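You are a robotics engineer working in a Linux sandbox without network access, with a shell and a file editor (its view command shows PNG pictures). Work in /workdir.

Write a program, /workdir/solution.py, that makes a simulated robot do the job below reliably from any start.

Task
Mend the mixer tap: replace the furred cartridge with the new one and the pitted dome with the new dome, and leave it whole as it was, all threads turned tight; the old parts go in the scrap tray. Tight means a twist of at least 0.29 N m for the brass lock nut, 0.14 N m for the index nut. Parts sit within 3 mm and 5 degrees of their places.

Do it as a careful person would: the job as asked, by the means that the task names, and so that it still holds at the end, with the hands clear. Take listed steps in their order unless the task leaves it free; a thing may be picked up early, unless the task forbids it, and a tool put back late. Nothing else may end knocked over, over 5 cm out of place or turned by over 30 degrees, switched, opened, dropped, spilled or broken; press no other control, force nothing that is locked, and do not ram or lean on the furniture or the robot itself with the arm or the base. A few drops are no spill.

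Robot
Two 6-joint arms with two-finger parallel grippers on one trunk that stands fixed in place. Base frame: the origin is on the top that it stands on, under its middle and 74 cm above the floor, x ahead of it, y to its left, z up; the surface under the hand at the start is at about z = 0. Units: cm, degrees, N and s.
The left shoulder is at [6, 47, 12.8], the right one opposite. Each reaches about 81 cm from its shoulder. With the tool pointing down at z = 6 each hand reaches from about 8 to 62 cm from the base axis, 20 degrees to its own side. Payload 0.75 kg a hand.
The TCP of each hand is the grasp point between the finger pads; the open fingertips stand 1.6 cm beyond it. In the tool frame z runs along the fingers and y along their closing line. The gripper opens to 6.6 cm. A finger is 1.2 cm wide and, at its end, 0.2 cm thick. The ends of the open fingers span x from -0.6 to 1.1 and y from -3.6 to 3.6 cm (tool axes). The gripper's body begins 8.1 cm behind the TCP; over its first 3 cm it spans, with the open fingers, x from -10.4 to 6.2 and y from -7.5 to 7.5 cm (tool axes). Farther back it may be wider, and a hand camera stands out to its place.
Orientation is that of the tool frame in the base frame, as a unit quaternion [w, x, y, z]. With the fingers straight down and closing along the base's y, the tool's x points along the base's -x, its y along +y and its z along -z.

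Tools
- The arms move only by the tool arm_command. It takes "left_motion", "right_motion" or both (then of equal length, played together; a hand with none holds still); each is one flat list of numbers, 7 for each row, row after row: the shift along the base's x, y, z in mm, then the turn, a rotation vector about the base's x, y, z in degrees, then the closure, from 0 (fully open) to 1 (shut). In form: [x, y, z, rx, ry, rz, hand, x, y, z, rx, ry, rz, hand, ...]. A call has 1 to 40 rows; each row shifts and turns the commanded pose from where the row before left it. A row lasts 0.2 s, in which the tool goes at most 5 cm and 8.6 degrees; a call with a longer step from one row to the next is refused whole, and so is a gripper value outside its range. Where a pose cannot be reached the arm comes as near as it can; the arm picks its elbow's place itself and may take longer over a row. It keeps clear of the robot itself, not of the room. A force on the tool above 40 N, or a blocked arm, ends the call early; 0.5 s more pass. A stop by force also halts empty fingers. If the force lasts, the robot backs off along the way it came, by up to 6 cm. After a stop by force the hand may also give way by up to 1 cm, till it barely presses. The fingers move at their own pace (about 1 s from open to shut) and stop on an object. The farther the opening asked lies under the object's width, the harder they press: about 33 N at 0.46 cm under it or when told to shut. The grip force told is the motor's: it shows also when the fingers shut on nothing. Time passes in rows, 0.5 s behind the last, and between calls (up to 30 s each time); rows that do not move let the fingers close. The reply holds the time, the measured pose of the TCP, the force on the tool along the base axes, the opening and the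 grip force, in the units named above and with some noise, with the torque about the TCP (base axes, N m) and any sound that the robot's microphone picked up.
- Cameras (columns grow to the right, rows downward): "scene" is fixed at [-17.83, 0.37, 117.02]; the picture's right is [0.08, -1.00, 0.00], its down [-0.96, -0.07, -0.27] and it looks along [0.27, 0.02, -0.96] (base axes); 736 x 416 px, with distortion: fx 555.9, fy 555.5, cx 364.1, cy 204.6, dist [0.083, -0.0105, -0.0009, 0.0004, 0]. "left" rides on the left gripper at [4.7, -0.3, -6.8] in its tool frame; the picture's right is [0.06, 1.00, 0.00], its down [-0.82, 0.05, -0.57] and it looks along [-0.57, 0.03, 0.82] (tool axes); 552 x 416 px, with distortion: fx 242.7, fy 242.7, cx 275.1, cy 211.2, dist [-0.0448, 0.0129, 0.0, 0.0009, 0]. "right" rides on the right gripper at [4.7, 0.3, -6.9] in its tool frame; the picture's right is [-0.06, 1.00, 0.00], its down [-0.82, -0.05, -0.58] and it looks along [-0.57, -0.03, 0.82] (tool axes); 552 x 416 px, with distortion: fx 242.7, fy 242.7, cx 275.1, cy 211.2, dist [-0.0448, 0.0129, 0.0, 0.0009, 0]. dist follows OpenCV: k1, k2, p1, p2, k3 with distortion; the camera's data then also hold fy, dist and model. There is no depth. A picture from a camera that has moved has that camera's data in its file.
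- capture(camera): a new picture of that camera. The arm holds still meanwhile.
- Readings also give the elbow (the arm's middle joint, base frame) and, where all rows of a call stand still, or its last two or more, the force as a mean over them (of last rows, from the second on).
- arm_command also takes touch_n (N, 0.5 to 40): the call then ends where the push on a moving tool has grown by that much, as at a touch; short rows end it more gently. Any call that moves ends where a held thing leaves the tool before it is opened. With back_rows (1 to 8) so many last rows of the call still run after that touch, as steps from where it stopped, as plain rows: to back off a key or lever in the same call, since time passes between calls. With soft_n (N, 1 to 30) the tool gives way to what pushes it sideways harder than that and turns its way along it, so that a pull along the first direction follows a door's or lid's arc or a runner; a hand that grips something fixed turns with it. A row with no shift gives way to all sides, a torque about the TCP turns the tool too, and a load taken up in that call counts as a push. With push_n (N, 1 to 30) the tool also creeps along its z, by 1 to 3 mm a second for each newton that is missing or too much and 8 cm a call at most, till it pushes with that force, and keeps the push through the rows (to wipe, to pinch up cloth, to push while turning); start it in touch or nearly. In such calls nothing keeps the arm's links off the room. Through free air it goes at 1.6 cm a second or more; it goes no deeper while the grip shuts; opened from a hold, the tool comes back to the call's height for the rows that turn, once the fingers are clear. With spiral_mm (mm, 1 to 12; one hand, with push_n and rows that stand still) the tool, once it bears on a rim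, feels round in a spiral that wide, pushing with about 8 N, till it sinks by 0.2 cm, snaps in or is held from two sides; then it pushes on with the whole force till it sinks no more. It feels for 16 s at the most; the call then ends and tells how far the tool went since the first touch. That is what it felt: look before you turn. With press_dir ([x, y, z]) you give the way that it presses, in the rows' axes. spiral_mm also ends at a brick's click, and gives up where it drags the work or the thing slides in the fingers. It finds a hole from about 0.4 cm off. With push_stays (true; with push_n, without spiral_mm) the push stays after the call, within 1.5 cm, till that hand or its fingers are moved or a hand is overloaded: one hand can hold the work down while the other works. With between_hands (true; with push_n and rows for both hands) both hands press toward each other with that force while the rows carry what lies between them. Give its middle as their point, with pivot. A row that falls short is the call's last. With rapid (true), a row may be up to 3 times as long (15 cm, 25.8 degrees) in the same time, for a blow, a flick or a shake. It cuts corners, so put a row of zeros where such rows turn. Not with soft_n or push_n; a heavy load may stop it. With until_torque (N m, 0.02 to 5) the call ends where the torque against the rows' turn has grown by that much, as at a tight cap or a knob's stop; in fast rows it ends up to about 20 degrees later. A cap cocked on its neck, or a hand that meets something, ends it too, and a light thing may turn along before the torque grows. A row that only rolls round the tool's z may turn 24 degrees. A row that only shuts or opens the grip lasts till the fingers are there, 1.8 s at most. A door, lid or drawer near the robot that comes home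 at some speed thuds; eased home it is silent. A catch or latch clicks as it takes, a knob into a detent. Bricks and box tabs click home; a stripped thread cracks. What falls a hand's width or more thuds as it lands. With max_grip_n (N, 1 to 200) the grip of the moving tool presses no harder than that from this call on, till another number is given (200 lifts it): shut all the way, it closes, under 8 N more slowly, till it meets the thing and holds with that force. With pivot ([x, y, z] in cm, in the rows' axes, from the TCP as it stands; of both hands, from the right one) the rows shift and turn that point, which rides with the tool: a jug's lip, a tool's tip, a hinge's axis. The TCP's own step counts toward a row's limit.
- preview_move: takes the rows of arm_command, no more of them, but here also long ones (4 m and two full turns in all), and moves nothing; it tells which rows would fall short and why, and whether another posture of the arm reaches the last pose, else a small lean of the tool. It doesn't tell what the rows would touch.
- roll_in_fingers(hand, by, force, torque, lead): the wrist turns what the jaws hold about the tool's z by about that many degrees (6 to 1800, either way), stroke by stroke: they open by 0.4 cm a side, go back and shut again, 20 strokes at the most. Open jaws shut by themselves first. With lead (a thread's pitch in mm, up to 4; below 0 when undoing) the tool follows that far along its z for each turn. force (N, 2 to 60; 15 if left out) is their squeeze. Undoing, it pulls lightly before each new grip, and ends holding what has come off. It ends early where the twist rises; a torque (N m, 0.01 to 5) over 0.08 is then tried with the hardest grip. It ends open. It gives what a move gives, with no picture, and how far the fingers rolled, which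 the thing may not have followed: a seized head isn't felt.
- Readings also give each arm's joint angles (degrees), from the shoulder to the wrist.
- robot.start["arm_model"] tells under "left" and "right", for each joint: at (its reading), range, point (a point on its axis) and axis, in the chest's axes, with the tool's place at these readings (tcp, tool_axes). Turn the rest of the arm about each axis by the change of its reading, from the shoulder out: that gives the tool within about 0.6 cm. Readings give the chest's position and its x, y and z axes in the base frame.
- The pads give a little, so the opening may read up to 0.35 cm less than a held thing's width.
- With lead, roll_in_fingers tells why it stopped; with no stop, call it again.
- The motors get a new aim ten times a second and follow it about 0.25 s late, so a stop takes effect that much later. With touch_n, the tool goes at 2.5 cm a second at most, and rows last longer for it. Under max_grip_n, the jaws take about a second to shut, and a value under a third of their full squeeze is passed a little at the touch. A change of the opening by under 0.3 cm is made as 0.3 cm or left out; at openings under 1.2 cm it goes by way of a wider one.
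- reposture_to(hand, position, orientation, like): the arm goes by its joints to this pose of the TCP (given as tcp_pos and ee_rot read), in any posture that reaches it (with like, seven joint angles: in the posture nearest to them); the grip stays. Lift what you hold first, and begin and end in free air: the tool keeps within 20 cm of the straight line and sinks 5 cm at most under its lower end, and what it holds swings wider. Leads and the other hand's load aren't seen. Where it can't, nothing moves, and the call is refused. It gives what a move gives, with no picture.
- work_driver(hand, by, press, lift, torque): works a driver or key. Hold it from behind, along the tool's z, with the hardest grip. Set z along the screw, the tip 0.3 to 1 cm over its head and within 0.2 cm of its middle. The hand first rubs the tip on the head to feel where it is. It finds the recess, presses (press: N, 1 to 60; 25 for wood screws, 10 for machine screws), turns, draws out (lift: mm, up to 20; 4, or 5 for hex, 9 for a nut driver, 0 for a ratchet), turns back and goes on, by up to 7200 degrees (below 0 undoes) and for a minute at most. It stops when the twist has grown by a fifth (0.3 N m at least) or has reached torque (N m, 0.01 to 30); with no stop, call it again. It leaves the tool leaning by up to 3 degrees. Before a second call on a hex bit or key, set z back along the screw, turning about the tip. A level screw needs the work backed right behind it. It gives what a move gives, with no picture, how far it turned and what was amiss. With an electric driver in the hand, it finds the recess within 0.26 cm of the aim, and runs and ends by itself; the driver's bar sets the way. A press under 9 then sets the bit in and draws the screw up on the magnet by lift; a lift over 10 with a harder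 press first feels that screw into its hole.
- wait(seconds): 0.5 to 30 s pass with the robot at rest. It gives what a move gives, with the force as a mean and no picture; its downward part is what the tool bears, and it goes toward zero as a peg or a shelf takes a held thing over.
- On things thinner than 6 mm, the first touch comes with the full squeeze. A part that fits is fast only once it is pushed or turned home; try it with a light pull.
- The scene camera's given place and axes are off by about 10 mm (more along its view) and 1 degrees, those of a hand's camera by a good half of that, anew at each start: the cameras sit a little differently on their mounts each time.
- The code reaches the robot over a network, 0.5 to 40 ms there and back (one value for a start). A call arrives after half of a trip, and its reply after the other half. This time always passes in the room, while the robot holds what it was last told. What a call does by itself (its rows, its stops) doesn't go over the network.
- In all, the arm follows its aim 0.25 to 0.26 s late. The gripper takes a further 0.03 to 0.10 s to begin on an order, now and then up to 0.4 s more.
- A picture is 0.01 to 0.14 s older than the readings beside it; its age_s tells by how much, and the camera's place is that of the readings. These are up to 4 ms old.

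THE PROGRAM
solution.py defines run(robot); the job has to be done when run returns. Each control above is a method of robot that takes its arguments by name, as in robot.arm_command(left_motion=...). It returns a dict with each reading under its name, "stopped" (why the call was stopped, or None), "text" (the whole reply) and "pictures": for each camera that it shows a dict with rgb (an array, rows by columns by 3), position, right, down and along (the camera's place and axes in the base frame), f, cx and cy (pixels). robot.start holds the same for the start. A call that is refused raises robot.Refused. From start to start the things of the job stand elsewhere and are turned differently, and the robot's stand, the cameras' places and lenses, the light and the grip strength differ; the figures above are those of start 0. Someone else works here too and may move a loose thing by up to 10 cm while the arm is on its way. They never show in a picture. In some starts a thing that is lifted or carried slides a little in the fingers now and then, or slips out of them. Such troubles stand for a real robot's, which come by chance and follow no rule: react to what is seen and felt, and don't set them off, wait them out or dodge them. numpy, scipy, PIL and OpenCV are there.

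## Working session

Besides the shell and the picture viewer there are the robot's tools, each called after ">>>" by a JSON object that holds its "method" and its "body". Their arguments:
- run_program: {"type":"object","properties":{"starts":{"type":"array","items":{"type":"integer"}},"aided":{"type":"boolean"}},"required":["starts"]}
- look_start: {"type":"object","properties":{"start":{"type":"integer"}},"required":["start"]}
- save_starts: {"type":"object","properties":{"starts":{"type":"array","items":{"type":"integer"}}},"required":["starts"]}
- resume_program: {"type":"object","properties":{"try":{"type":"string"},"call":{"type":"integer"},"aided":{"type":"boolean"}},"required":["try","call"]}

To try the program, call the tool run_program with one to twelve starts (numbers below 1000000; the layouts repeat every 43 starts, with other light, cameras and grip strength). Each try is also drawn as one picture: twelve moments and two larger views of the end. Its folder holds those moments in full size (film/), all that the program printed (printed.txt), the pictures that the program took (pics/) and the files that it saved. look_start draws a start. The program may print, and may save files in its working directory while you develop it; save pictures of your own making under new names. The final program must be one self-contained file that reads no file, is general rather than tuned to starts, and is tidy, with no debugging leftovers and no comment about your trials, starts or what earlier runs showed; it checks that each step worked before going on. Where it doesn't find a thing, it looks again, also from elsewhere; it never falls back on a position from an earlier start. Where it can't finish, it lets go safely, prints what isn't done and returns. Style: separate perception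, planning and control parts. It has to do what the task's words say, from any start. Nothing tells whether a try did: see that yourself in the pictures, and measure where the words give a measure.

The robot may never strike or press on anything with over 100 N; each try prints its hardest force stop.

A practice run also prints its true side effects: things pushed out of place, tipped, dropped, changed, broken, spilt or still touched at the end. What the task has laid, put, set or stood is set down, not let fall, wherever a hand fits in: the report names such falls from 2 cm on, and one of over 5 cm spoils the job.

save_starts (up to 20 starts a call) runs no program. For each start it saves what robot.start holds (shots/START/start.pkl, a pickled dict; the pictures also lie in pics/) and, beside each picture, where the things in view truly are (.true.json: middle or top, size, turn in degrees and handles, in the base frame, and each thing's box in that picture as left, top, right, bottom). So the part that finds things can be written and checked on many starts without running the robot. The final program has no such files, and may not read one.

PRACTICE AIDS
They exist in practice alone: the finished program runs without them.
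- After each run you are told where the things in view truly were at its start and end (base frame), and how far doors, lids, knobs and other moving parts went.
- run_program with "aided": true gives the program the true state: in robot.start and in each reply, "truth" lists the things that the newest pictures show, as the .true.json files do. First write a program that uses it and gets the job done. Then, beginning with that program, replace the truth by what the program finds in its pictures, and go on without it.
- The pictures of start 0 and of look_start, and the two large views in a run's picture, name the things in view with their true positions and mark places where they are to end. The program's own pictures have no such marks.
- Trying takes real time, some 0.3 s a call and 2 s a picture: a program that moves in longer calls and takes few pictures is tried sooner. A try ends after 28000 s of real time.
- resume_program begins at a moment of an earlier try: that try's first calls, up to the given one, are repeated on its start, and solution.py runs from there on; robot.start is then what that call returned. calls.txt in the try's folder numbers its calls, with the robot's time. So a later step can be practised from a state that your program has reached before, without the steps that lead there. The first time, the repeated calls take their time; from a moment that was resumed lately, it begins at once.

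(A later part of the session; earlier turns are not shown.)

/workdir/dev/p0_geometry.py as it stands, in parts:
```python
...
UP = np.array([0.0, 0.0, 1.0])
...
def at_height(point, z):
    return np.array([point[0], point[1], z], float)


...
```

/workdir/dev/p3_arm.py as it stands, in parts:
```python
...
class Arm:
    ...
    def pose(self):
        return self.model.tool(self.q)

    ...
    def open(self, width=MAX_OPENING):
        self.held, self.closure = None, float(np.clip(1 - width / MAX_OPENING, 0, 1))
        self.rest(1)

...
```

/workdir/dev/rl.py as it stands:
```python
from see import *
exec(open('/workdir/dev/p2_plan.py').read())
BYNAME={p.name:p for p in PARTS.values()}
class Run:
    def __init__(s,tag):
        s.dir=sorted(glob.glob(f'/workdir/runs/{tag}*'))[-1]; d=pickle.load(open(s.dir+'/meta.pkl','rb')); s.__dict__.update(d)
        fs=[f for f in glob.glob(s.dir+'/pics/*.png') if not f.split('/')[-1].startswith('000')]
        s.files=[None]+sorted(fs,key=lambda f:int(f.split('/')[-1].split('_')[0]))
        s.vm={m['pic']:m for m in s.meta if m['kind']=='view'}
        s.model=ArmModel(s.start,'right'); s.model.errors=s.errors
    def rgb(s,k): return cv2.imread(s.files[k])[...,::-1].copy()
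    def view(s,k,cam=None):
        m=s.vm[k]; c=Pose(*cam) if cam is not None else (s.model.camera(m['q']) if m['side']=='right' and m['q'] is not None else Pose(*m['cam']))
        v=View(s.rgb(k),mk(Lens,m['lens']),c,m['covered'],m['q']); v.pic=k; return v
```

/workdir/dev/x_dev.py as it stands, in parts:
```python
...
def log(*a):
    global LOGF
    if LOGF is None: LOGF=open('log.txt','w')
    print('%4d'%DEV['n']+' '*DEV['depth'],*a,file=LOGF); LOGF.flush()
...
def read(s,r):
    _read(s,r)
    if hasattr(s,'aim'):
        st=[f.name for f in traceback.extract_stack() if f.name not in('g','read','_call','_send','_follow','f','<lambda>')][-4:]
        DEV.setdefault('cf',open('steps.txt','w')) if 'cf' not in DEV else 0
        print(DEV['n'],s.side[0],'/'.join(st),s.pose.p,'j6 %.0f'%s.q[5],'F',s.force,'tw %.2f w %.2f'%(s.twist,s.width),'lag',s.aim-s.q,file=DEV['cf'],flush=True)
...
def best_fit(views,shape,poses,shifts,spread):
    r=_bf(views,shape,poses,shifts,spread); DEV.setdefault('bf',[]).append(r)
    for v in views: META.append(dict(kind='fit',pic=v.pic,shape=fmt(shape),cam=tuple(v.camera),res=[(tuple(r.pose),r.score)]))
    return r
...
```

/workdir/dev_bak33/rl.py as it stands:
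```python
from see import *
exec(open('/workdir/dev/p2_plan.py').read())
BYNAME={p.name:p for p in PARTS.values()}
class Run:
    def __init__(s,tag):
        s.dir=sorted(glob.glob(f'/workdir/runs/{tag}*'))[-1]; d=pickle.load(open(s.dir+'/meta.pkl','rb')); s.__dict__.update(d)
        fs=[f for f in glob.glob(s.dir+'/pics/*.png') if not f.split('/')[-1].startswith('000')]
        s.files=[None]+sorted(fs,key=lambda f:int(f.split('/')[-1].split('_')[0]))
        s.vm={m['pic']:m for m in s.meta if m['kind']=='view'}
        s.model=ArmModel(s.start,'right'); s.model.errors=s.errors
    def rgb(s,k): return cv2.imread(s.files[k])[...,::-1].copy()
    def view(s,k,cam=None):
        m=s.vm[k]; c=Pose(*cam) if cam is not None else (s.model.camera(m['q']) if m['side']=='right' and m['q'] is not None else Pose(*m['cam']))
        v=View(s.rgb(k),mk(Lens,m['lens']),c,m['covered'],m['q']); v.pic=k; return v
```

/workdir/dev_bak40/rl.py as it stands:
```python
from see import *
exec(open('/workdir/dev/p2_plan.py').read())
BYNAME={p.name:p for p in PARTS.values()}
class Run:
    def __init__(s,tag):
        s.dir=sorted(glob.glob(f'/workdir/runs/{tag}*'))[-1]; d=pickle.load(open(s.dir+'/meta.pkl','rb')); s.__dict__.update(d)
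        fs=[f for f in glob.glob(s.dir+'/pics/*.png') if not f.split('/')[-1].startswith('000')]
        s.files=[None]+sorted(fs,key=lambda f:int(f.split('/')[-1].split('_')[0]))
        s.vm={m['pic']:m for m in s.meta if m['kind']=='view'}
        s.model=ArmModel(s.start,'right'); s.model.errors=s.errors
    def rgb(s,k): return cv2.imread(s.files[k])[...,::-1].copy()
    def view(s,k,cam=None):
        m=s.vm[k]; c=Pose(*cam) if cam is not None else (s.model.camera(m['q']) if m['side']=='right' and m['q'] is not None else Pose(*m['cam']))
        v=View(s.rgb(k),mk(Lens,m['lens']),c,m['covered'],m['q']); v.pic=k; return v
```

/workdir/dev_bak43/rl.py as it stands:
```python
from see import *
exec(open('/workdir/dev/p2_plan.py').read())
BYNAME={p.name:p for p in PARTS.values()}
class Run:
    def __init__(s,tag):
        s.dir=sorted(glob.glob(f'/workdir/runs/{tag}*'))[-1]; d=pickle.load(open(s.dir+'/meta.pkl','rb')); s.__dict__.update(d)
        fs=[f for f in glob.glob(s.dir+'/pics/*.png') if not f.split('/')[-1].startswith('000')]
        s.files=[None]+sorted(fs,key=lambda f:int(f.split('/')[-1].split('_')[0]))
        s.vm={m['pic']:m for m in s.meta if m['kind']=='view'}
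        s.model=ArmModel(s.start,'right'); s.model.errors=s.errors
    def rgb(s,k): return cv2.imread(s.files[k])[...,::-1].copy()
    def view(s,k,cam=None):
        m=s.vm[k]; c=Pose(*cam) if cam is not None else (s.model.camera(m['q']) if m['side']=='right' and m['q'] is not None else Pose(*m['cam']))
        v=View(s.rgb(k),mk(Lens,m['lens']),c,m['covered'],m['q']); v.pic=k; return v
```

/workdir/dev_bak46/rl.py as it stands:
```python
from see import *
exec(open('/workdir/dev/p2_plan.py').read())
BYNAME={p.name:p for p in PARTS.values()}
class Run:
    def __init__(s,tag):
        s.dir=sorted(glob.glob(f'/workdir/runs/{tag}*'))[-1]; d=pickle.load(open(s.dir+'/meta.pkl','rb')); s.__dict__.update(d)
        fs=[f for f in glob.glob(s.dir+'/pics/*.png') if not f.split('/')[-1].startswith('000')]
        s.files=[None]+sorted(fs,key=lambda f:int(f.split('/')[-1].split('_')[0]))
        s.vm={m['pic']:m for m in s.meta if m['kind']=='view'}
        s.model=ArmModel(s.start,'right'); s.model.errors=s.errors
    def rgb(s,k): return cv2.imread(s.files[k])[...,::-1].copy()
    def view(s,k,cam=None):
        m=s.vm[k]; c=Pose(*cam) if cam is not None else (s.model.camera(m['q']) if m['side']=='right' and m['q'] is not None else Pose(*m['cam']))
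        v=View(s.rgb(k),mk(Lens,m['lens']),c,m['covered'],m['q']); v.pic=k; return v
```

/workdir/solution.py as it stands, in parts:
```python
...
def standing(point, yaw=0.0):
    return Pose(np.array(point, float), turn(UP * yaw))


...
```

```bash
cd /workdir/dev; cat > q.py <<'EOF'
from rl import *
import multiprocessing as mp, pickle,re,os
def one(d):
    if not os.path.exists(d+'/log.txt') or not os.path.exists(d+'/meta.pkl'): return []
    L=open(d+'/log.txt').read().split('\n'); out=[]; R=None
    for i,l in enumerate(L):
        m=re.search(r'find_leaning \[(\d+), (\d+), (\d+)\].* s([\d.]+) tilt (\d+) .*\[\(\[(.*)\], (\d+)\)',l)
        if not m: continue
        name=re.search(r'see_on_tap (\w+( \w+)?) ->',L[i+1])
        if not name: continue
        try: R=R or Run(d.split('/')[-1])
        except Exception: return []
        part=BYNAME[name.group(1)]; views=[R.view(int(k)) for k in m.groups()[:3]]; sh=part.shape
        seat=standing(at_height(R.tap,part.seat),120)
        up=best_fit(views,sh,[seat],UP*np.arange(0,4,0.2)[:,None],[0.08,0.08,0.3,0,0,5 if len(sh.bars) else 0])
        out.append((part.name,d.split('/')[-1],int(m.group(1)),'true tilt',int(m.group(7)),'fit tilt',int(m.group(5)),'s',float(m.group(4)),'up',round(up.score,2),'diff',round(float(m.group(4))-up.score,2),np.round(up.pose.p-seat.p,2).tolist()))
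    return out
ds=[d for d in sorted(glob.glob('/workdir/runs/*')) if '030'<=d.split('/')[-1][:3]<='046']
with mp.Pool(2) as P: res=sum(P.map(one,ds),[])
for r in sorted(res,key=lambda r:(r[0],r[4])):
    if r[4]>2 or r[6]>3 or r[12]>0.05: print(*r)
print(len(res))
EOF
time python3 q.py
```

```text
furred cartridge 038_start39 47 true tilt 3 fit tilt 3 s 0.59 up 0.37 diff 0.22 [0.03, 0.08, 1.82]
furred cartridge 038_start41 45 true tilt 5 fit tilt 4 s 0.55 up 0.36 diff 0.19 [0.01, -0.07, 2.1]
furred cartridge 038_start44 47 true tilt 5 fit tilt 6 s 0.62 up 0.37 diff 0.25 [0.02, 0.02, 2.17]
furred cartridge 043_start7 55 true tilt 6 fit tilt 5 s 0.61 up 0.3 diff 0.31 [-0.02, 0.01, 1.31]
furred cartridge 038_start56 49 true tilt 8 fit tilt 11 s 0.49 up 0.28 diff 0.21 [0.01, -0.01, 2.43]
furred cartridge 043_start1 55 true tilt 11 fit tilt 11 s 0.59 up 0.01 diff 0.58 [-0.06, -0.03, 0.35]
furred cartridge 043_start12 88 true tilt 14 fit tilt 14 s 0.58 up 0.22 diff 0.36 [0.16, -0.05, -0.37]
furred cartridge 038_start40 45 true tilt 16 fit tilt 17 s 0.57 up 0.19 diff 0.38 [0.07, 0.04, -0.14]
furred cartridge 038_start0 45 true tilt 17 fit tilt 18 s 0.54 up 0.19 diff 0.35 [0.05, -0.05, -0.03]
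furred cartridge 043_start36 55 true tilt 90 fit tilt 5 s 0.47 up 0.44 diff 0.03 [-0.02, -0.03, -0.09]
furred cartridge 043_start36 58 true tilt 90 fit tilt 5 s 0.49 up 0.44 diff 0.05 [-0.01, -0.06, 0.13]
furred cartridge 043_start36 61 true tilt 90 fit tilt 5 s 0.49 up 0.45 diff 0.04 [-0.03, -0.04, -0.03]
furred cartridge 043_start36 64 true tilt 90 fit tilt 6 s 0.49 up 0.46 diff 0.03 [-0.02, -0.01, -0.08]
index nut 038_start56 21 true tilt 0 fit tilt 2 s 0.71 up 0.06 diff 0.65 [0.06, 0.01, -0.19]
index nut 043_start1 22 true tilt 0 fit tilt 3 s 0.72 up 0.0 diff 0.72 [0.11, 0.06, 0.35]
index nut 043_start1 122 true tilt 0 fit tilt 2 s 0.73 up 0.0 diff 0.73 [0.0, 0.0, 0.0]
index nut 043_start7 22 true tilt 0 fit tilt 5 s 0.76 up 0.75 diff 0.01 [0.01, 0.01, 0.33]
index nut 046_start108 75 true tilt 0 fit tilt 15 s 0.7 up 0.66 diff 0.04 [0.0, 0.0, 0.12]
index nut 046_start108 78 true tilt 0 fit tilt 16 s 0.67 up 0.66 diff 0.01 [-0.0, 0.01, 0.14]
index nut 046_start108 81 true tilt 0 fit tilt 15 s 0.67 up 0.67 diff 0.0 [0.01, 0.0, 0.13]
index nut 043_start13 22 true tilt 90 fit tilt 56 s 0.16 up 0.0 diff 0.16 [0.11, 0.06, 0.35]
index nut 043_start20 22 true tilt 90 fit tilt 56 s 0.18 up 0.0 diff 0.18 [-0.05, -0.03, 0.58]
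index nut 043_start7 109 true tilt 180 fit tilt 48 s 0.15 up 0.0 diff 0.15 [-0.04, 0.01, 0.25]
lever 043_start23 30 true tilt 0 fit tilt 44 s 0.04 up 0.01 diff 0.03 [0.02, 0.02, 0.18]
lever 045_start0 28 true tilt 0 fit tilt 49 s 0.17 up 0.02 diff 0.15 [0.03, -0.01, -0.0]
lever 043_start7 98 true tilt 5 fit tilt 7 s 0.62 up 0.52 diff 0.1 [-0.07, 0.05, 1.09]
lever 043_start36 30 true tilt 7 fit tilt 9 s 0.59 up 0.48 diff 0.11 [0.04, 0.0, 1.27]
lever 043_start7 30 true tilt 7 fit tilt 7 s 0.59 up 0.49 diff 0.1 [-0.01, 0.05, 1.2]
lever 038_start39 27 true tilt 8 fit tilt 8 s 0.56 up 0.43 diff 0.13 [0.02, -0.01, 1.27]
lever 038_start40 84 true tilt 8 fit tilt 9 s 0.56 up 0.46 diff 0.1 [0.02, 0.02, 1.25]
lever 038_start44 27 true tilt 15 fit tilt 14 s 0.54 up 0.39 diff 0.15 [0.02, 0.12, 1.39]
lever 038_start44 106 true tilt 15 fit tilt 15 s 0.53 up 0.36 diff 0.17 [0.02, 0.1, 1.5]
lever 043_start1 30 true tilt 15 fit tilt 15 s 0.53 up 0.35 diff 0.18 [-0.0, -0.12, -0.02]
lever 043_start1 111 true tilt 15 fit tilt 15 s 0.53 up 0.34 diff 0.19 [-0.06, -0.04, 0.11]
lever 043_start12 132 true tilt 15 fit tilt 14 s 0.59 up 0.42 diff 0.17 [-0.14, 0.05, 1.36]
lever 039_start7 27 true tilt 38 fit tilt 38 s 0.52 up 0.17 diff 0.35 [0.02, -0.01, 2.06]
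lever 039_start7 30 true tilt 39 fit tilt 39 s 0.52 up 0.17 diff 0.35 [0.04, -0.12, 0.66]
lever 038_start41 85 true tilt 40 fit tilt 40 s 0.54 up 0.2 diff 0.34 [-0.02, -0.01, 1.84]
lever 042_start7 40 true tilt 175 fit tilt 49 s 0.18 up 0.03 diff 0.15 [-0.03, -0.08, -0.2]
lock nut 043_start1 47 true tilt 0 fit tilt 1 s 0.74 up 0.0 diff 0.74 [-0.14, -0.14, -0.11]
lock nut 043_start1 89 true tilt 0 fit tilt 0 s 0.73 up 0.0 diff 0.73 [0.05, 0.16, 2.82]
new cartridge 043_start1 79 true tilt 0 fit tilt 0 s 0.68 up 0.0 diff 0.68 [0.01, -0.04, 3.7]
new cartridge 038_start39 59 true tilt 2 fit tilt 2 s 0.65 up 0.57 diff 0.08 [-0.05, 0.1, 2.56]
new cartridge 043_start12 100 true tilt 3 fit tilt 3 s 0.73 up 0.62 diff 0.11 [0.18, 0.11, 2.68]
new cartridge 038_start41 57 true tilt 6 fit tilt 6 s 0.72 up 0.39 diff 0.33 [0.02, 0.11, 2.51]
new cartridge 038_start12 60 true tilt 7 fit tilt 6 s 0.74 up 0.43 diff 0.31 [0.13, 0.02, 3.07]
new cartridge 038_start0 57 true tilt 12 fit tilt 11 s 0.66 up 0.33 diff 0.33 [0.1, 0.02, 0.67]
new cartridge 038_start44 76 true tilt 31 fit tilt 25 s 0.43 up 0.23 diff 0.2 [-0.11, -0.04, -0.26]
new cartridge 038_start44 79 true tilt 31 fit tilt 28 s 0.57 up 0.17 diff 0.4 [-0.13, 0.09, -0.59]
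new dome 043_start1 101 true tilt 0 fit tilt 2 s 0.51 up 0.0 diff 0.51 [0.05, -0.14, -0.07]
pitted dome 043_start1 38 true tilt 0 fit tilt 1 s 0.61 up 0.17 diff 0.44 [-0.02, 0.02, 0.06]
76
real	0m15.180s
user	0m23.199s
sys	0m0.786s
```

```bash
cd /workdir/dev && wc -l p*.py && cat p3_arm.py
```

```text
   259 p0_geometry.py
   600 p1_see.py
   363 p2_plan.py
   233 p3_arm.py
   412 p4_hand.py
   420 p5_job.py
    18 pv.py
    14 pz.py
  2319 total


# ======================================================================================
# Control
# ======================================================================================


class Arm:
    """Moves one arm in the calibrated frame.

    A joint follows its aim only outside a window of friction and sag. The arm keeps track of
    the aim, learns the edges of each window, and aims past the goal by the edge it moves on.
    """

    WINDOWS = [[-0.3, -1.7, -1.1, -0.12, -0.25, -0.4], [0.25, -0.5, 0.1, 0.12, 0.1, 0.35]]
    GIVE = np.array([0.18, 0.18, 0.17, 2.0, 2.0, 2.0])  # degrees for each N m
    ROWS_PER_CALL = 40

    def __init__(self, robot, side, model):
        self.robot, self.side, self.model, self.chain = robot, side, model, model.chain
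        self.edges = np.array(self.WINDOWS)
        self.held, self.heard = None, []
        self._read(robot.start)
        self.closure = float(np.clip(1 - self.width / MAX_OPENING, 0, 1))
        self.aim, self.anchored = self.q + self.edges.mean(0), False

    # --- readings ---

    def _read(self, reply):
        self.heard += [sound for line in reply["text"].splitlines() if line.startswith("heard:")
                       for sound in line[6:].replace(",", " ").split()]
        self.q = self.chain.joints_in(reply)
        self.width = reply[self.side + "_grip_width"]
        self.force = np.array(reply[self.side + "_wrist_force"])
        self.torque = np.array(reply[self.side + "_wrist_torque"])

    @property
    def pose(self):
        return self.model.tool(self.q)

    @property
    def twist(self):
        """The torque that the hand exerts about its own axis, joint friction included."""
        return float(-self.torque @ self.chain.forward(self.q).R[:, 2])

    def steady_twist(self):
        readings = [self.twist]
        for _ in range(2):
            self.rest(1)
            readings.append(self.twist)
        return float(np.mean(readings))

    def _call(self, name, **arguments):
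        """Returns False where the robot ended the call early and dropped its aim."""
        try:
            reply = getattr(self.robot, name)(**arguments)
        except self.robot.Refused as refusal:
            self.aim, self.anchored = self.q + self.edges.mean(0), False
            raise Trouble(f"the robot refused a move ({refusal})") from None
        self._read(reply)
        complete = not reply["stopped"] and "commanded pose is now" not in reply["text"]
        if not complete or "out of reach" in reply["text"]:
            complete, self.aim, self.anchored = False, self.q.copy(), False
        if self.held is not None and self.width < self.held - 0.45:
            self.held = None
            raise Trouble("the part left the fingers")
        return complete

    def _send(self, rows, **options):
        for first in range(0, len(rows), self.ROWS_PER_CALL):
            motion = [float(v) for row in rows[first:first + self.ROWS_PER_CALL] for v in (*row, self.closure)]
            if not self._call("arm_command", **{self.side + "_motion": motion}, **options):
                return False
        return True

    def _follow(self, aims, **options):
        """Lead the aim through these joint angles, one row each where the row limits allow."""
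        rows, q, pose = [], self.aim, self.chain.forward(self.aim)
        for aim in aims:
            end = self.chain.forward(aim)
            parts = int(max(np.linalg.norm(end.p - pose.p) / 4.5, np.linalg.norm(rotvec_of(end.R @ pose.R.T)) / 8.2)) + 1
            for k in range(1, parts + 1):
                step = self.chain.forward(q + (aim - q) * k / parts)
                rows.append(np.r_[(step.p - pose.p) * 10, rotvec_of(step.R @ pose.R.T)])
                pose = step
            q = aim
        self.aim = np.array(q)
        return self._send(rows, **options)

    def anchor(self):
        """In free air: give the robot an absolute aim, so that it is known exactly again."""
        self.edges = np.array(self.WINDOWS)
        self.edges[:, 1] += 0.03 * (45 - np.linalg.norm((self.pose.p - self.chain.shoulder)[:2]))
        aim = self.q + self.edges.mean(0)
        aim[2] = max(aim[2], Chain.STRAIGHT_ELBOW)
        pose = self.chain.forward(aim)
        x, y, z, w = Rotation.from_matrix(pose.R).as_quat()
        self.aim, self.anchored = aim, True
        self._call("reposture_to", hand=self.side, position=[float(v) for v in pose.p],
                   orientation=[float(v) for v in (w, x, y, z)], like=[float(v) for v in np.insert(aim * self.chain.signs, 2, 0.0)])

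    # --- moves ---

    def travel(self, path, learn=True, **options):
        """Run through these joint readings, each joint aimed on the edge that it moves on."""
        lag, last, aims = self.aim - self.q, self.q, []
        ways = np.zeros(6)
        for q in path:
            moving = np.abs(q - last) > 0.04
            if not aims:
                moving &= np.abs(path[min(2, len(path) - 1)] - last) > 0.07
            ways = np.where(moving, np.sign(q - last), ways)
            lag = np.where(moving, np.where(ways > 0, self.edges[1], self.edges[0]), lag)
            if not aims:
                aims.append(last + lag)
            last = np.where(moving, q, last)
            aims.append(last + lag)
        before = self.q
        complete = self._follow(aims, **options)
        if complete and learn:
            self._learn(ways, self.q - before)
        return complete

    def _learn(self, ways, moved):
        lag = self.aim - self.q
        for joint in np.flatnonzero(ways):
            side = int(ways[joint] > 0)
            change = np.clip(lag[joint] - self.edges[side, joint], -0.8, 0.8)
            if abs(moved[joint]) > 0.1 or change * ways[joint] > 0:
                self.edges[side, joint] += 0.7 * change
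            if abs(moved[joint]) > 4 and joint in (1, 2):
                self.edges[1 - side, joint] += 0.5 * change

    def glide(self, goal, step=3.0, **options):
        """Move the tool to `goal` along a straight line, `step` cm to a row."""
        path = self.model.line(self.q, goal, step)
        if path is None:
            raise Trouble("a pose is out of reach")
        return self.travel(path, **options)

    def error(self, goal, point=(0, 0, 0)):
        return goal.to_world(point) - self.pose.to_world(point)

    def settle(self, goal, point=(0, 0, 0), within=0.04, tries=8):
        """Bring a point of the tool to where it is at `goal`; the last bit with the wrist alone."""
        for _ in range(tries):
            error = self.error(goal, point)
            lean = np.linalg.norm(rotvec_of(goal.R @ self.pose.R.T)[:2])
            if np.linalg.norm(error[:2]) > max(0.3, within) or abs(error[2]) > 0.25 or lean > 1.2:
                self.glide(goal, step=1.0)
            elif np.linalg.norm(error[:2]) > within:
                self.nudge(error, point)
            else:
                return True
        return np.linalg.norm(self.error(goal, point)[:2]) < 2 * within

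    def nudge(self, shift, point=(0, 0, 0)):
        """Shift a point of the tool sideways by a little, with the two light wrist joints."""
        pose, points, axes = self.chain.links(self.q + self.model.offsets)
        jacobian = np.cross(axes[3:5], pose.to_world(point) - points[3:5])[:, :2].T
        q = self.q.copy()
        q[3:5] += np.clip(np.degrees(np.linalg.lstsq(jacobian, shift[:2], rcond=None)[0]), -1.5, 1.5)
        return self.travel([q])

    def lean(self, goal, force):
        """Aim at `goal` while the tool also presses down with about `force` (below 0: pulls up)."""
        q = self.chain.inverse(goal, self.q + self.model.offsets)
        if q is None:
            raise Trouble("a pose is out of reach")
        pose, points, axes = self.chain.links(q)
        torques = np.cross(axes, (pose.p - points) / 100) @ (-UP * force)
        q -= self.model.offsets
        way = np.clip((q - self.q) / 0.1 + torques / 2, -1, 1)
        lag = self.edges.mean(0) + way * (self.edges[1] - self.edges[0]) / 2
        self.anchored = False
        return self._follow([(self.aim + q + lag + self.GIVE * torques) / 2, q + lag + self.GIVE * torques])

    def slide(self, goal, limit, step=0.3, until=None):
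        """Go straight down or up to `goal` with at most `limit` N, or `until` that sound; returns the shortfall."""
        way = np.sign(goal.p[2] - self.pose.p[2])
        force = 0.0
        for _ in range(80):
            z, before = self.pose.p[2], self.q
            left = (goal.p[2] - z) * way
            if left < 0.05 or until in self.heard:
                break
            ahead = min(step, left)
            self.lean(Pose(at_height(goal.p, z + way * ahead), goal.R), -way * force)
            gone = (self.pose.p[2] - z) * way
            if gone < 0.15 * ahead + 0.01 and (-way * self.force[2] - 3.0 > limit or force > 1.6 * limit):
                break
            if force == 0 and gone > 0.8 * ahead:
                self._learn(np.sign(self.q - before) * (np.abs(self.q - before) > 0.15), self.q - before)
            elif gone > ahead + 0.3:
                force = 0.0
            else:
                force = max(0.0, force + np.clip(3.0 * (1 - gone / ahead), -8.0, 0.25 * limit + 0.5))
        return (goal.p[2] - self.pose.p[2]) * way

    def relax(self):
        """Stop pressing or pulling."""
        self._follow([(self.aim + self.q + self.edges.mean(0)) / 2, self.q + self.edges.mean(0)])

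    def press(self, shift, step=0.25):
        """Move the aim itself, which sets the force on whatever the tool bears against."""
        pose, rows = self.chain.forward(self.aim), int(np.linalg.norm(shift) / step) + 1
        aims = [self.aim]
        for k in range(1, rows + 1):
            aims.append(self.chain.inverse(pose.shifted(np.asarray(shift) * k / rows), aims[-1]))
            if aims[-1] is None:
                raise Trouble("a pose is out of reach")
        self.anchored = False
        return self._follow(aims[1:])

    def roll(self, angle, step=23.5):
        """Turn about the tool's own axis; positive is clockwise as the hand sees it."""
        rows = int(np.ceil(abs(angle) / step))
        axis = self.chain.forward(self.aim).R[:, 2]
        self.aim = self.aim + np.r_[np.zeros(5), angle]
        return self._send([np.r_[0, 0, 0, axis * angle / rows]] * rows)

    def rest(self, rows=3):
        return self._send([np.zeros(6)] * rows)

    def open(self, width=MAX_OPENING):
        self.held, self.closure = None, float(np.clip(1 - width / MAX_OPENING, 0, 1))
        self.rest(1)

    def close(self, force):
        """Shut the fingers on a thing; returns its width."""
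        self.held, self.closure = None, 1.0
        self._send([np.zeros(6)], max_grip_n=force)
        return self.width
```

```bash
cd /workdir/dev && cat p4_hand.py
```

```text
class Hand(Arm):
    """An arm with its camera: it looks, carries parts, and works on the tap."""

    GRIP_FORCE = 30.0
    HOVER = 3.5
    STROKE = 235.0
    SURE, LIKELY = 0.28, 0.18

    def __init__(self, robot, side, bench):
        super().__init__(robot, side, ArmModel(robot.start, side))
        self.bench, self.calibration = bench, Calibration(self.model)
        self.calibrated = False
        self.part, self.hold = None, None

    # --- looking ---

    def picture(self):
        self.rest(2)
        return self.robot.capture(camera=self.side)["pictures"][self.side]["rgb"]

    def look(self, past_load=True):
        rgb = self.picture()
        covered = finger_shadows(self.model.lens, self.model.mount(), self.width)
        if self.part and past_load:
            points = self.model.mount().to_local(surface(self.part.shape, self.hold) * [1.1, 1.1, 1])
            covered.append(cv2.convexHull(self.model.lens.project(points).astype(np.float32))[:, 0])
        view = View(rgb, self.model.lens, self.model.camera(self.q), covered, self.q)
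        if self.calibrated and past_load and view.camera.p[2] > 20:
            self.bench.note(view)
        return view

    def look_at(self, target, turned=0.0, height=None):
        """A picture of `target`, the camera `turned` from outward: from above, or aslant from this height."""
        obstacles = self.bench.hazards(target) if height else self.bench.obstacles()
        sides = [0.0]
        if self.part:  # look past the held part, on a side that it leaves free
            across = surface(self.part.shape, self.hold)[:, 1]
            sides = [side for side in (14.0, -14.0) if side * (across.max() + across.min()) > -14.0]
        pose = viewpoint(self.model, obstacles, target, heading(target - self.chain.shoulder) + turned,
                         20 if height else 0, height or max(self.carry_height, 24.0), sides)
        if pose is None or self.way_to(pose) is None:
            return None
        self.go(pose)
        return self.look()

    def look_round(self, target, turns, height=None):
        return list(filter(None, (self.look_at(target, turned, height) for turned in turns)))

    def measure(self, part, near, reach):
        """The pose of a part that stands on the level of `near`, in a new picture; or None."""
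        sightings = find(self.look(), part.shape, near, reach, count=3, guesses=[near])
        return sightings[0].pose if sightings[0].score > self.LIKELY else None

    def see_on_tap(self, part):
        """The pose of the tap's topmost part, or None. One picture will do only where the part shows
        near its seat and is expected there; else it is seen from three sides."""
        seat, rise, views = self.bench.seat(part, self.tap), Bench.MOST_PROUD + 0.5, []
        for turned in (None, 70, -70):
            if turned is not None:
                self.go(self.over_tap(max(self.pose.p[2], self.bench.top + 2.6), self.outward + turned))
            views.append(self.look())
            if self.bench.proud < 1.0:
                sighting = find_on_tap(views[-1], part.shape, seat, rise)
                if sighting.score > self.SURE and sighting.pose.p[2] < part.seat + 0.8:
                    return sighting.pose
        sighting = find_leaning(views, part.shape, seat, rise)
        return sighting.pose if sighting.score > self.SURE else None

    def inspect(self):
        """Measure how the held part sits in the fingers; returns whether it shows there."""
        closing = self.pose.R[:, 1]
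        ahead = unit(np.cross(closing, UP))
        frame = Pose(self.pose.p, np.c_[ahead, closing, np.cross(ahead, closing)])
        view = self.look(past_load=False)
        view.camera = frame.inverse() @ view.camera
        sighting = find_held(view, self.part.shape, frame.inverse() @ self.pose @ self.hold)
        if sighting.score > self.SURE:
            self.hold = self.pose.inverse() @ frame @ sighting.pose
        return sighting.score > self.SURE

    # --- calibrating ---

    def wake(self):
        """Open the hand at a safe height and find out how its camera sits."""
        self.anchor()
        self.open()
        for pose in survey_poses(self.model)[-2:] + [rest_pose(self.model)]:
            self.glide(pose)
            if self.calibration.fit_fingers(self.picture(), self.width) > 0.6:
                return
        raise Trouble("the fingers don't show in the hand's camera")

    def _views_of_tap(self, stations):
        views = []
        for back, z, turned, pitch in stations:
            point = at_height(self.tap, z) - level(self.outward) * back
            pose = self.model.reaching(hand_pose(point, self.outward + turned, pitch), Chain.BENT_ELBOW)
            if pose is not None:
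                self.go(pose)
                views.append(self.look())
        return views

    def calibrate(self, guess, spread, shape, height):
        """Calibrate the arm on the tap, whose topmost part has this shape; returns the pictures, or None."""
        fit = self.calibration
        fit.marks, self.model.errors[:6] = [], 0.0
        fit.expect_tap(guess, spread, 10.0)
        views = self._views_of_tap([(14, 30, 0, 20), (9, 29, 0, 5), (5, 29, 45, 0), (5, 29, -45, 0)])
        fit.fit_tap(views, shape, height, reach=6.0, screws=0)
        if len(fit.marks) < 2:
            return None
        if LEVER in self.bench.mounted and self.bench.tap is None:
            lever = spin(views, LEVER.shape, standing(at_height(self.tap, LEVER.seat)))
            fit.expect_tap(standing(self.tap, heading(lever.R[:, 0]) - SPOUT_HEADING), spread, 10.0)
        fit.fit_tap(views, shape, height, reach=2.0, screws=14)
        fit.fit_tap(views, shape, height, reach=1.5, screws=6)
        views += self._views_of_tap([(1, 25, -110, 0), (0, 25, -55, 0), (0, 25, 0, 0), (0, 25, 55, 0), (1, 25, 110, 0),
                                     (12, 24.5, 0, 25)])
        for reach, screws in ((1.5, 9), (0.8, 3)):
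            fit.fit_tap(views, shape, height, reach, screws)
        self.calibrated = fit.quality() >= 14
        return views if self.calibrated else None

    @property
    def tap(self):
        """The foot of the tap's axis, as this hand has measured it."""
        return self.calibration.tap_pose().p

    @property
    def outward(self):
        """The heading from the shoulder to the tap."""
        return heading(self.tap - self.chain.shoulder)

    # --- moving about ---

    @property
    def foot(self):
        """The held part's foot."""
        return self.pose.to_world(self.hold.p)

    @property
    def carry_height(self):
        return self.bench.top + 1.6 + (np.linalg.norm(self.hold.p) if self.part else 1.6)

    def way_to(self, goal):
        return route(self.model, self.q, goal, self.carry_height, self.width, self.bench.obstacles())

    def go(self, goal):
        """Rise, cross and come down to `goal`."""
        vias = self.way_to(goal)
        if vias is None:
            raise Trouble("a pose is out of reach")
        for pose, step in ((vias[0], 2.0), *((via, 3.0) for via in vias[1:]), (goal, 1.5)):
            if self.astray(pose) and not self.glide(pose, step):
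                raise Trouble("the arm was stopped on its way")
            if not self.anchored:
                self.anchor()

    def astray(self, pose):
        return np.linalg.norm(self.error(pose)) > 0.4 or np.linalg.norm(rotvec_of(pose.R @ self.pose.R.T)) > 2

    def retreat(self):
        if not self.anchored and self.pose.p[2] > self.carry_height:
            self.anchor()
        self.go(rest_pose(self.model))

    def placing(self, place, rise=0.0):
        """The pose of the hand at which the held part is so far above `place`."""
        return place.shifted(UP * rise) @ self.hold.inverse()

    # --- picking up and setting down ---

    def grip(self, part, place, grasp):
        """Come down on the part at `place`, aiming by the camera if it stands, and shut the fingers."""
        self.open(part.opening)
        self.go(self.hover_over(grasp))
        floor = place.p[2]
        for _ in range(0 if leans(place) else 3):
            seen = self.measure(part, Pose(at_height(place.p, floor), place.R), 3.0)
            if seen is None or np.linalg.norm((seen.p - place.p)[:2]) > 1.8 or seen.R[:, 0] @ place.R[:, 0] < 0.98:
                raise Trouble(f"the {part.name} is not where it was")
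            shift, place = seen.p - place.p, seen
            grasp = grasp.shifted(shift)
            if np.linalg.norm(shift[:2]) < 0.25:
                break
            self.settle(self.hover_over(grasp), within=0.08)
        self._come_down(part, place, grasp)
        self.shut_on(part, 0.93 * part.shape.height if by_ends(self.hold) else part.width)

    def grip_on_tap(self, part, yaw):
        """Grip the tap's topmost part, with this yaw unless it leans; returns its pose, or None if it isn't there."""
        self.open(part.opening)
        self.go(self.over_tap(max(part.seat + part.grip + 3.0, self.bench.top + 2.0), yaw))
        place = self.see_on_tap(part)
        if place is None:
            return None
        if leans(place):
            grasp = leaning_grasp(self.model, part, place)
        else:
            rise = place.p[2] - part.seat
            grasp = self.on_axis(part.seat + part.grip + (rise if rise > 0.25 else 0.0), yaw)
            place = standing(grasp.p - UP * part.grip, heading(place.R[:, 0]))
        if np.linalg.norm(rotvec_of(grasp.R @ self.pose.R.T)) > 10:
            self.go(self.hover_over(grasp))
        self._come_down(part, place, grasp)
        if self.close(self.GRIP_FORCE) < 1.0:
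            self.rise_from(part)
            return None
        self.check_grip(part, part.width)
        return place

    def _come_down(self, part, place, grasp):
        self.settle(self.hover_over(grasp), within=0.08)
        if self.slide(grasp, 4.0, step=0.7) > 0.5:
            raise Trouble(f"something is in the way of the fingers at the {part.name}")
        self.settle(grasp, within=0.06)
        self.hold = self.pose.inverse() @ place

    def hover_over(self, grasp):
        poses = [grasp.shifted(UP * rise) for rise in (self.HOVER, 3.0, 2.5, 2.0)]
        return next((pose for pose in poses if self.model.joints_for(pose) is not None), poses[-1])

    def shut_on(self, part, width):
        self.close(self.GRIP_FORCE)
        self.check_grip(part, width)

    def check_grip(self, part, width):
        if abs(self.width - width) > 0.3:
            raise Trouble(f"the fingers don't hold the {part.name}")
        self.held = self.width

    def carry(self, part):
        """The gripped part is free: lift it a little and see how it sits."""
        self.part = part
        self.bench.loose.pop(part, None)
        self.bench.fallen.discard(part)
        if part in self.bench.mounted:
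            self.bench.take_off(part)
            rise = self.bench.top + 0.8 - self.foot[2]
        else:
            rise = 4.0
        self.glide(self.model.reaching(self.pose.shifted(UP * max(rise, 0.3))) or self.pose, step=0.6)
        self.inspect()

    def release(self, width):
        self.relax()
        self.part = None
        self.open(min(width, MAX_OPENING))

    def let_go(self):
        """Lower whatever the fingers hold until it rests, and open them."""
        if self.held:
            self.slide(self.pose.shifted(-UP * (self.foot[2] + 1.0 if self.part else 2.0)), 3.0, step=0.4)
        self.release(max(self.width + 1.2, 4.0))

    def set_down(self, place):
        """Lower the held part until it rests at `place`, let go and see that it stands."""
        part, bench = self.part, self.bench
        self.go(self.placing(place, 3.5))
        self.inspect()
        self.settle(self.placing(place, 1.2), self.hold.p, within=0.12)
        self.slide(self.placing(place, -1.0), 3.0, step=0.2)
        if self.foot[2] - place.p[2] > 1.6:
            raise Trouble(f"the {part.name} meets something before it stands")
        place = bench.loose[part] = Pose(at_height(self.foot, place.p[2]), place.R)
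        bench.fallen.add(part)
        self.release(self.width + (0.7 if by_ends(self.hold) else 1.2))
        self.glide(self.pose.shifted((-self.pose.R[:, 2] if by_ends(self.hold) else UP) * self.HOVER), step=0.8)
        if not leans(place):
            seen = self.measure(part, place, 2.0)
            if seen is None:
                raise Trouble(f"the {part.name} doesn't stand where it was put")
            bench.loose[part] = Pose(at_height(seen.p, place.p[2]), seen.R)
            bench.fallen.discard(part)

    def turn_over(self, place, first, last):
        """Turn over the lever, which lies on its back: roll the hand till the bar hangs down, stand the bar on its
        tip, and swing the hub down about that, so that it swivels between the pads."""
        swing = lever_swing(place, last)
        self.grip(LEVER, place, first)
        self.glide(first.shifted(UP * (LEVER_LENGTH + 2.0)), step=1.0)
        self.glide(swing[0].shifted(UP * 2.0), step=1.0)
        self.slide(swing[0].shifted(-UP), 3.0)
        for pose in swing[1:]:
            self.lean(pose, 4.0)
        self.slide(self.pose.shifted(-UP), 3.0)
        self.release(LEVER.opening)
        self.glide(self.pose.shifted(UP * self.HOVER), step=0.8)

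    # --- working on the tap ---

    def on_axis(self, z, yaw):
        return hand_pose(at_height(self.tap, z), yaw)

    def over_tap(self, z, yaw):
        pose = self.model.reaching(self.on_axis(z, yaw), Chain.BENT_ELBOW)
        if pose is None:
            raise Trouble("the tap is out of reach")
        return pose

    def stroke_yaw(self, way):
        """The yaw from which a full stroke can be turned: `way` is 1 to tighten and -1 to undo."""
        return self.outward + way * self.STROKE / 2

    def rises(self, travel, force):
        """Pull the gripped part straight up; returns whether it comes along by `travel`."""
        return self.slide(self.pose.shifted(UP * travel), force, step=0.35) < 0.3

    def _grip_again(self, part, z, way):
        """Let go of the nut, turn back for a new stroke and grip it at the height z."""
        self.release(part.width + 1.1)
        goal = self.on_axis(z, self.stroke_yaw(way))
        self.roll(self.model.joints_for(goal)[5] - self.q[5])
        self.settle(goal, within=0.06)
        self.shut_on(part, part.width)

    def unscrew(self, part):
        """Undo the gripped nut under a steady light pull, so that it rises as soon as it is free."""
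        thread = THREADS[part]
        for stroke in range(1, int(thread.turns * 360 / self.STROKE) + 7):
            free = self.pose.p[2] + 0.25
            self.lean(self.pose.shifted(UP * 0.35), -4.0)
            for _ in range(5):
                if self.pose.p[2] < free:
                    self.roll(-self.STROKE / 5)
            self.press(UP * 0.3)
            if self.pose.p[2] > free and self.rises(0.9, 7.0):
                return
            risen = min(stroke * self.STROKE / 360, thread.turns) * thread.pitch
            self._grip_again(part, part.seat + part.grip + risen, -1)
        raise Trouble(f"the {part.name} doesn't come off its thread")

    def lower_onto_tap(self, attitude):
        """Lower the held part along the tap's axis until it rests, feeling round where it catches."""
        def over(offset, z):
            return self.placing(Pose(at_height(self.tap + offset, z), attitude))

        fitting = FITTINGS[self.part]
        force = fitting.force if abs(upright_pitch(self.hold)) < 12 else min(fitting.force, 8.0)
        above = over(0, max(fitting.entry, self.bench.top) + 1.3)
        self.go(self.model.reaching(above) or above)
        start = max(fitting.entry, self.bench.top) + 0.5
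        offsets = [0, 0] + [level(a) * r for r, step in ((0.15, 90), (0.3, 60)) for a in range(0, 360, step)]
        for offset in offsets:
            if not self.inspect() or self.hold.inverse().p[2] < self.part.grip - 0.7:
                raise Trouble(f"the {self.part.name} doesn't sit right in the fingers")
            for z in sorted({min(start, max(self.foot[2], fitting.entry + 0.5)), fitting.entry + 0.5}, reverse=True):
                if self.model.joints_for(over(offset, z)) is not None:
                    self.settle(over(offset, z), self.hold.p, within=0.04 if z < fitting.entry + 0.6 else 0.15)
            self.slide(over(offset, fitting.entry - 0.8), min(force, 6.0), step=0.2)
            if self.foot[2] < fitting.entry - 0.2:
                self.slide(over(0, self.part.seat - 0.5), force, step=0.3)
                if self.foot[2] < fitting.deep and np.linalg.norm((self.foot - self.tap)[:2]) < 0.7:
                    return
            self.slide(over(offset, fitting.entry + 0.5), 25.0, step=0.4)
        raise Trouble(f"the {self.part.name} doesn't go onto the tap")

    def _tighten(self, thread, running, step):
        """One stroke. Returns how far it turned and, once the nut is tight, the twist beyond the `running` one."""
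        turned, firm = 0.0, []
        while turned < self.STROKE - 1:
            angle = min(3.0 if firm else step, self.STROKE - turned)
            self.roll(angle)
            turned += angle
            if self.twist - np.median(running) < 0.65 * thread.tight:
                firm = []
                running.append(self.twist)
                continue
            firm.append(self.steady_twist() - np.median(running))
            slipping = len(firm) >= 6 and np.mean(firm[-3:]) < np.mean(firm[-6:-3]) + 0.005
            if firm[-1] > 1.6 * thread.tight or (slipping and np.mean(firm[-4:]) > 1.15 * thread.tight):
                return turned, max(firm)
        return turned, None

    def screw_on(self, part):
        """Turn the gripped nut, which rests on its thread, until it is tight; returns the twist it took."""
        thread, total, running = THREADS[part], 0.0, [0.1] * 3
        while total < (thread.turns + 4) * 360:
            self.lean(self.pose, 1.5)
            early = total + self.STROKE < 0.66 * thread.turns * 360
            turned, twist = self._tighten(thread, running, 40.0 if early else 10.0)
            total += turned
            if twist is not None:
                self.roll(-1.0)
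                self.release(part.opening)
                if total < 0.55 * thread.turns * 360:
                    raise Trouble(f"the {part.name} jams on its thread")
                return twist
            self._grip_again(part, part.seat + part.grip + 0.15, 1)
        raise Trouble(f"the {part.name} doesn't get tight")

    def rise_from(self, part):
        """Take the open fingers straight up from the tap's topmost part."""
        self.open(part.opening)
        above = Pose(at_height(self.pose.p, part.seat + self.bench.proud + part.grip + 3.0), self.pose.R)
        self.glide(self.model.reaching(above) or above, step=0.8)

    def push_home(self, part):
        """Press on a face of the tap's topmost part with both fingertips, till it snaps in or goes no farther."""
        near = np.linalg.norm((self.pose.p - self.tap)[:2]) < 3 and abs(self.q[5]) < 150
        yaw = yaw_of(self.pose) if near else self.outward
        seated = self.on_axis(part.seat + PUSHES[part].face + 1.6, yaw)
        above = seated.shifted(UP * (self.bench.proud + 1.5))
        self.go(above.shifted(UP * 0.5))
        self.open(PUSHES[part].opening)
        self.settle(above, within=0.06)
        self.slide(seated.shifted(-UP * 0.6), 28.0, step=0.25, until="snap")
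        self.relax()
        self.glide(self.pose.shifted(UP * 2.0), step=0.8)
        self.bench.proud = 0.0
```

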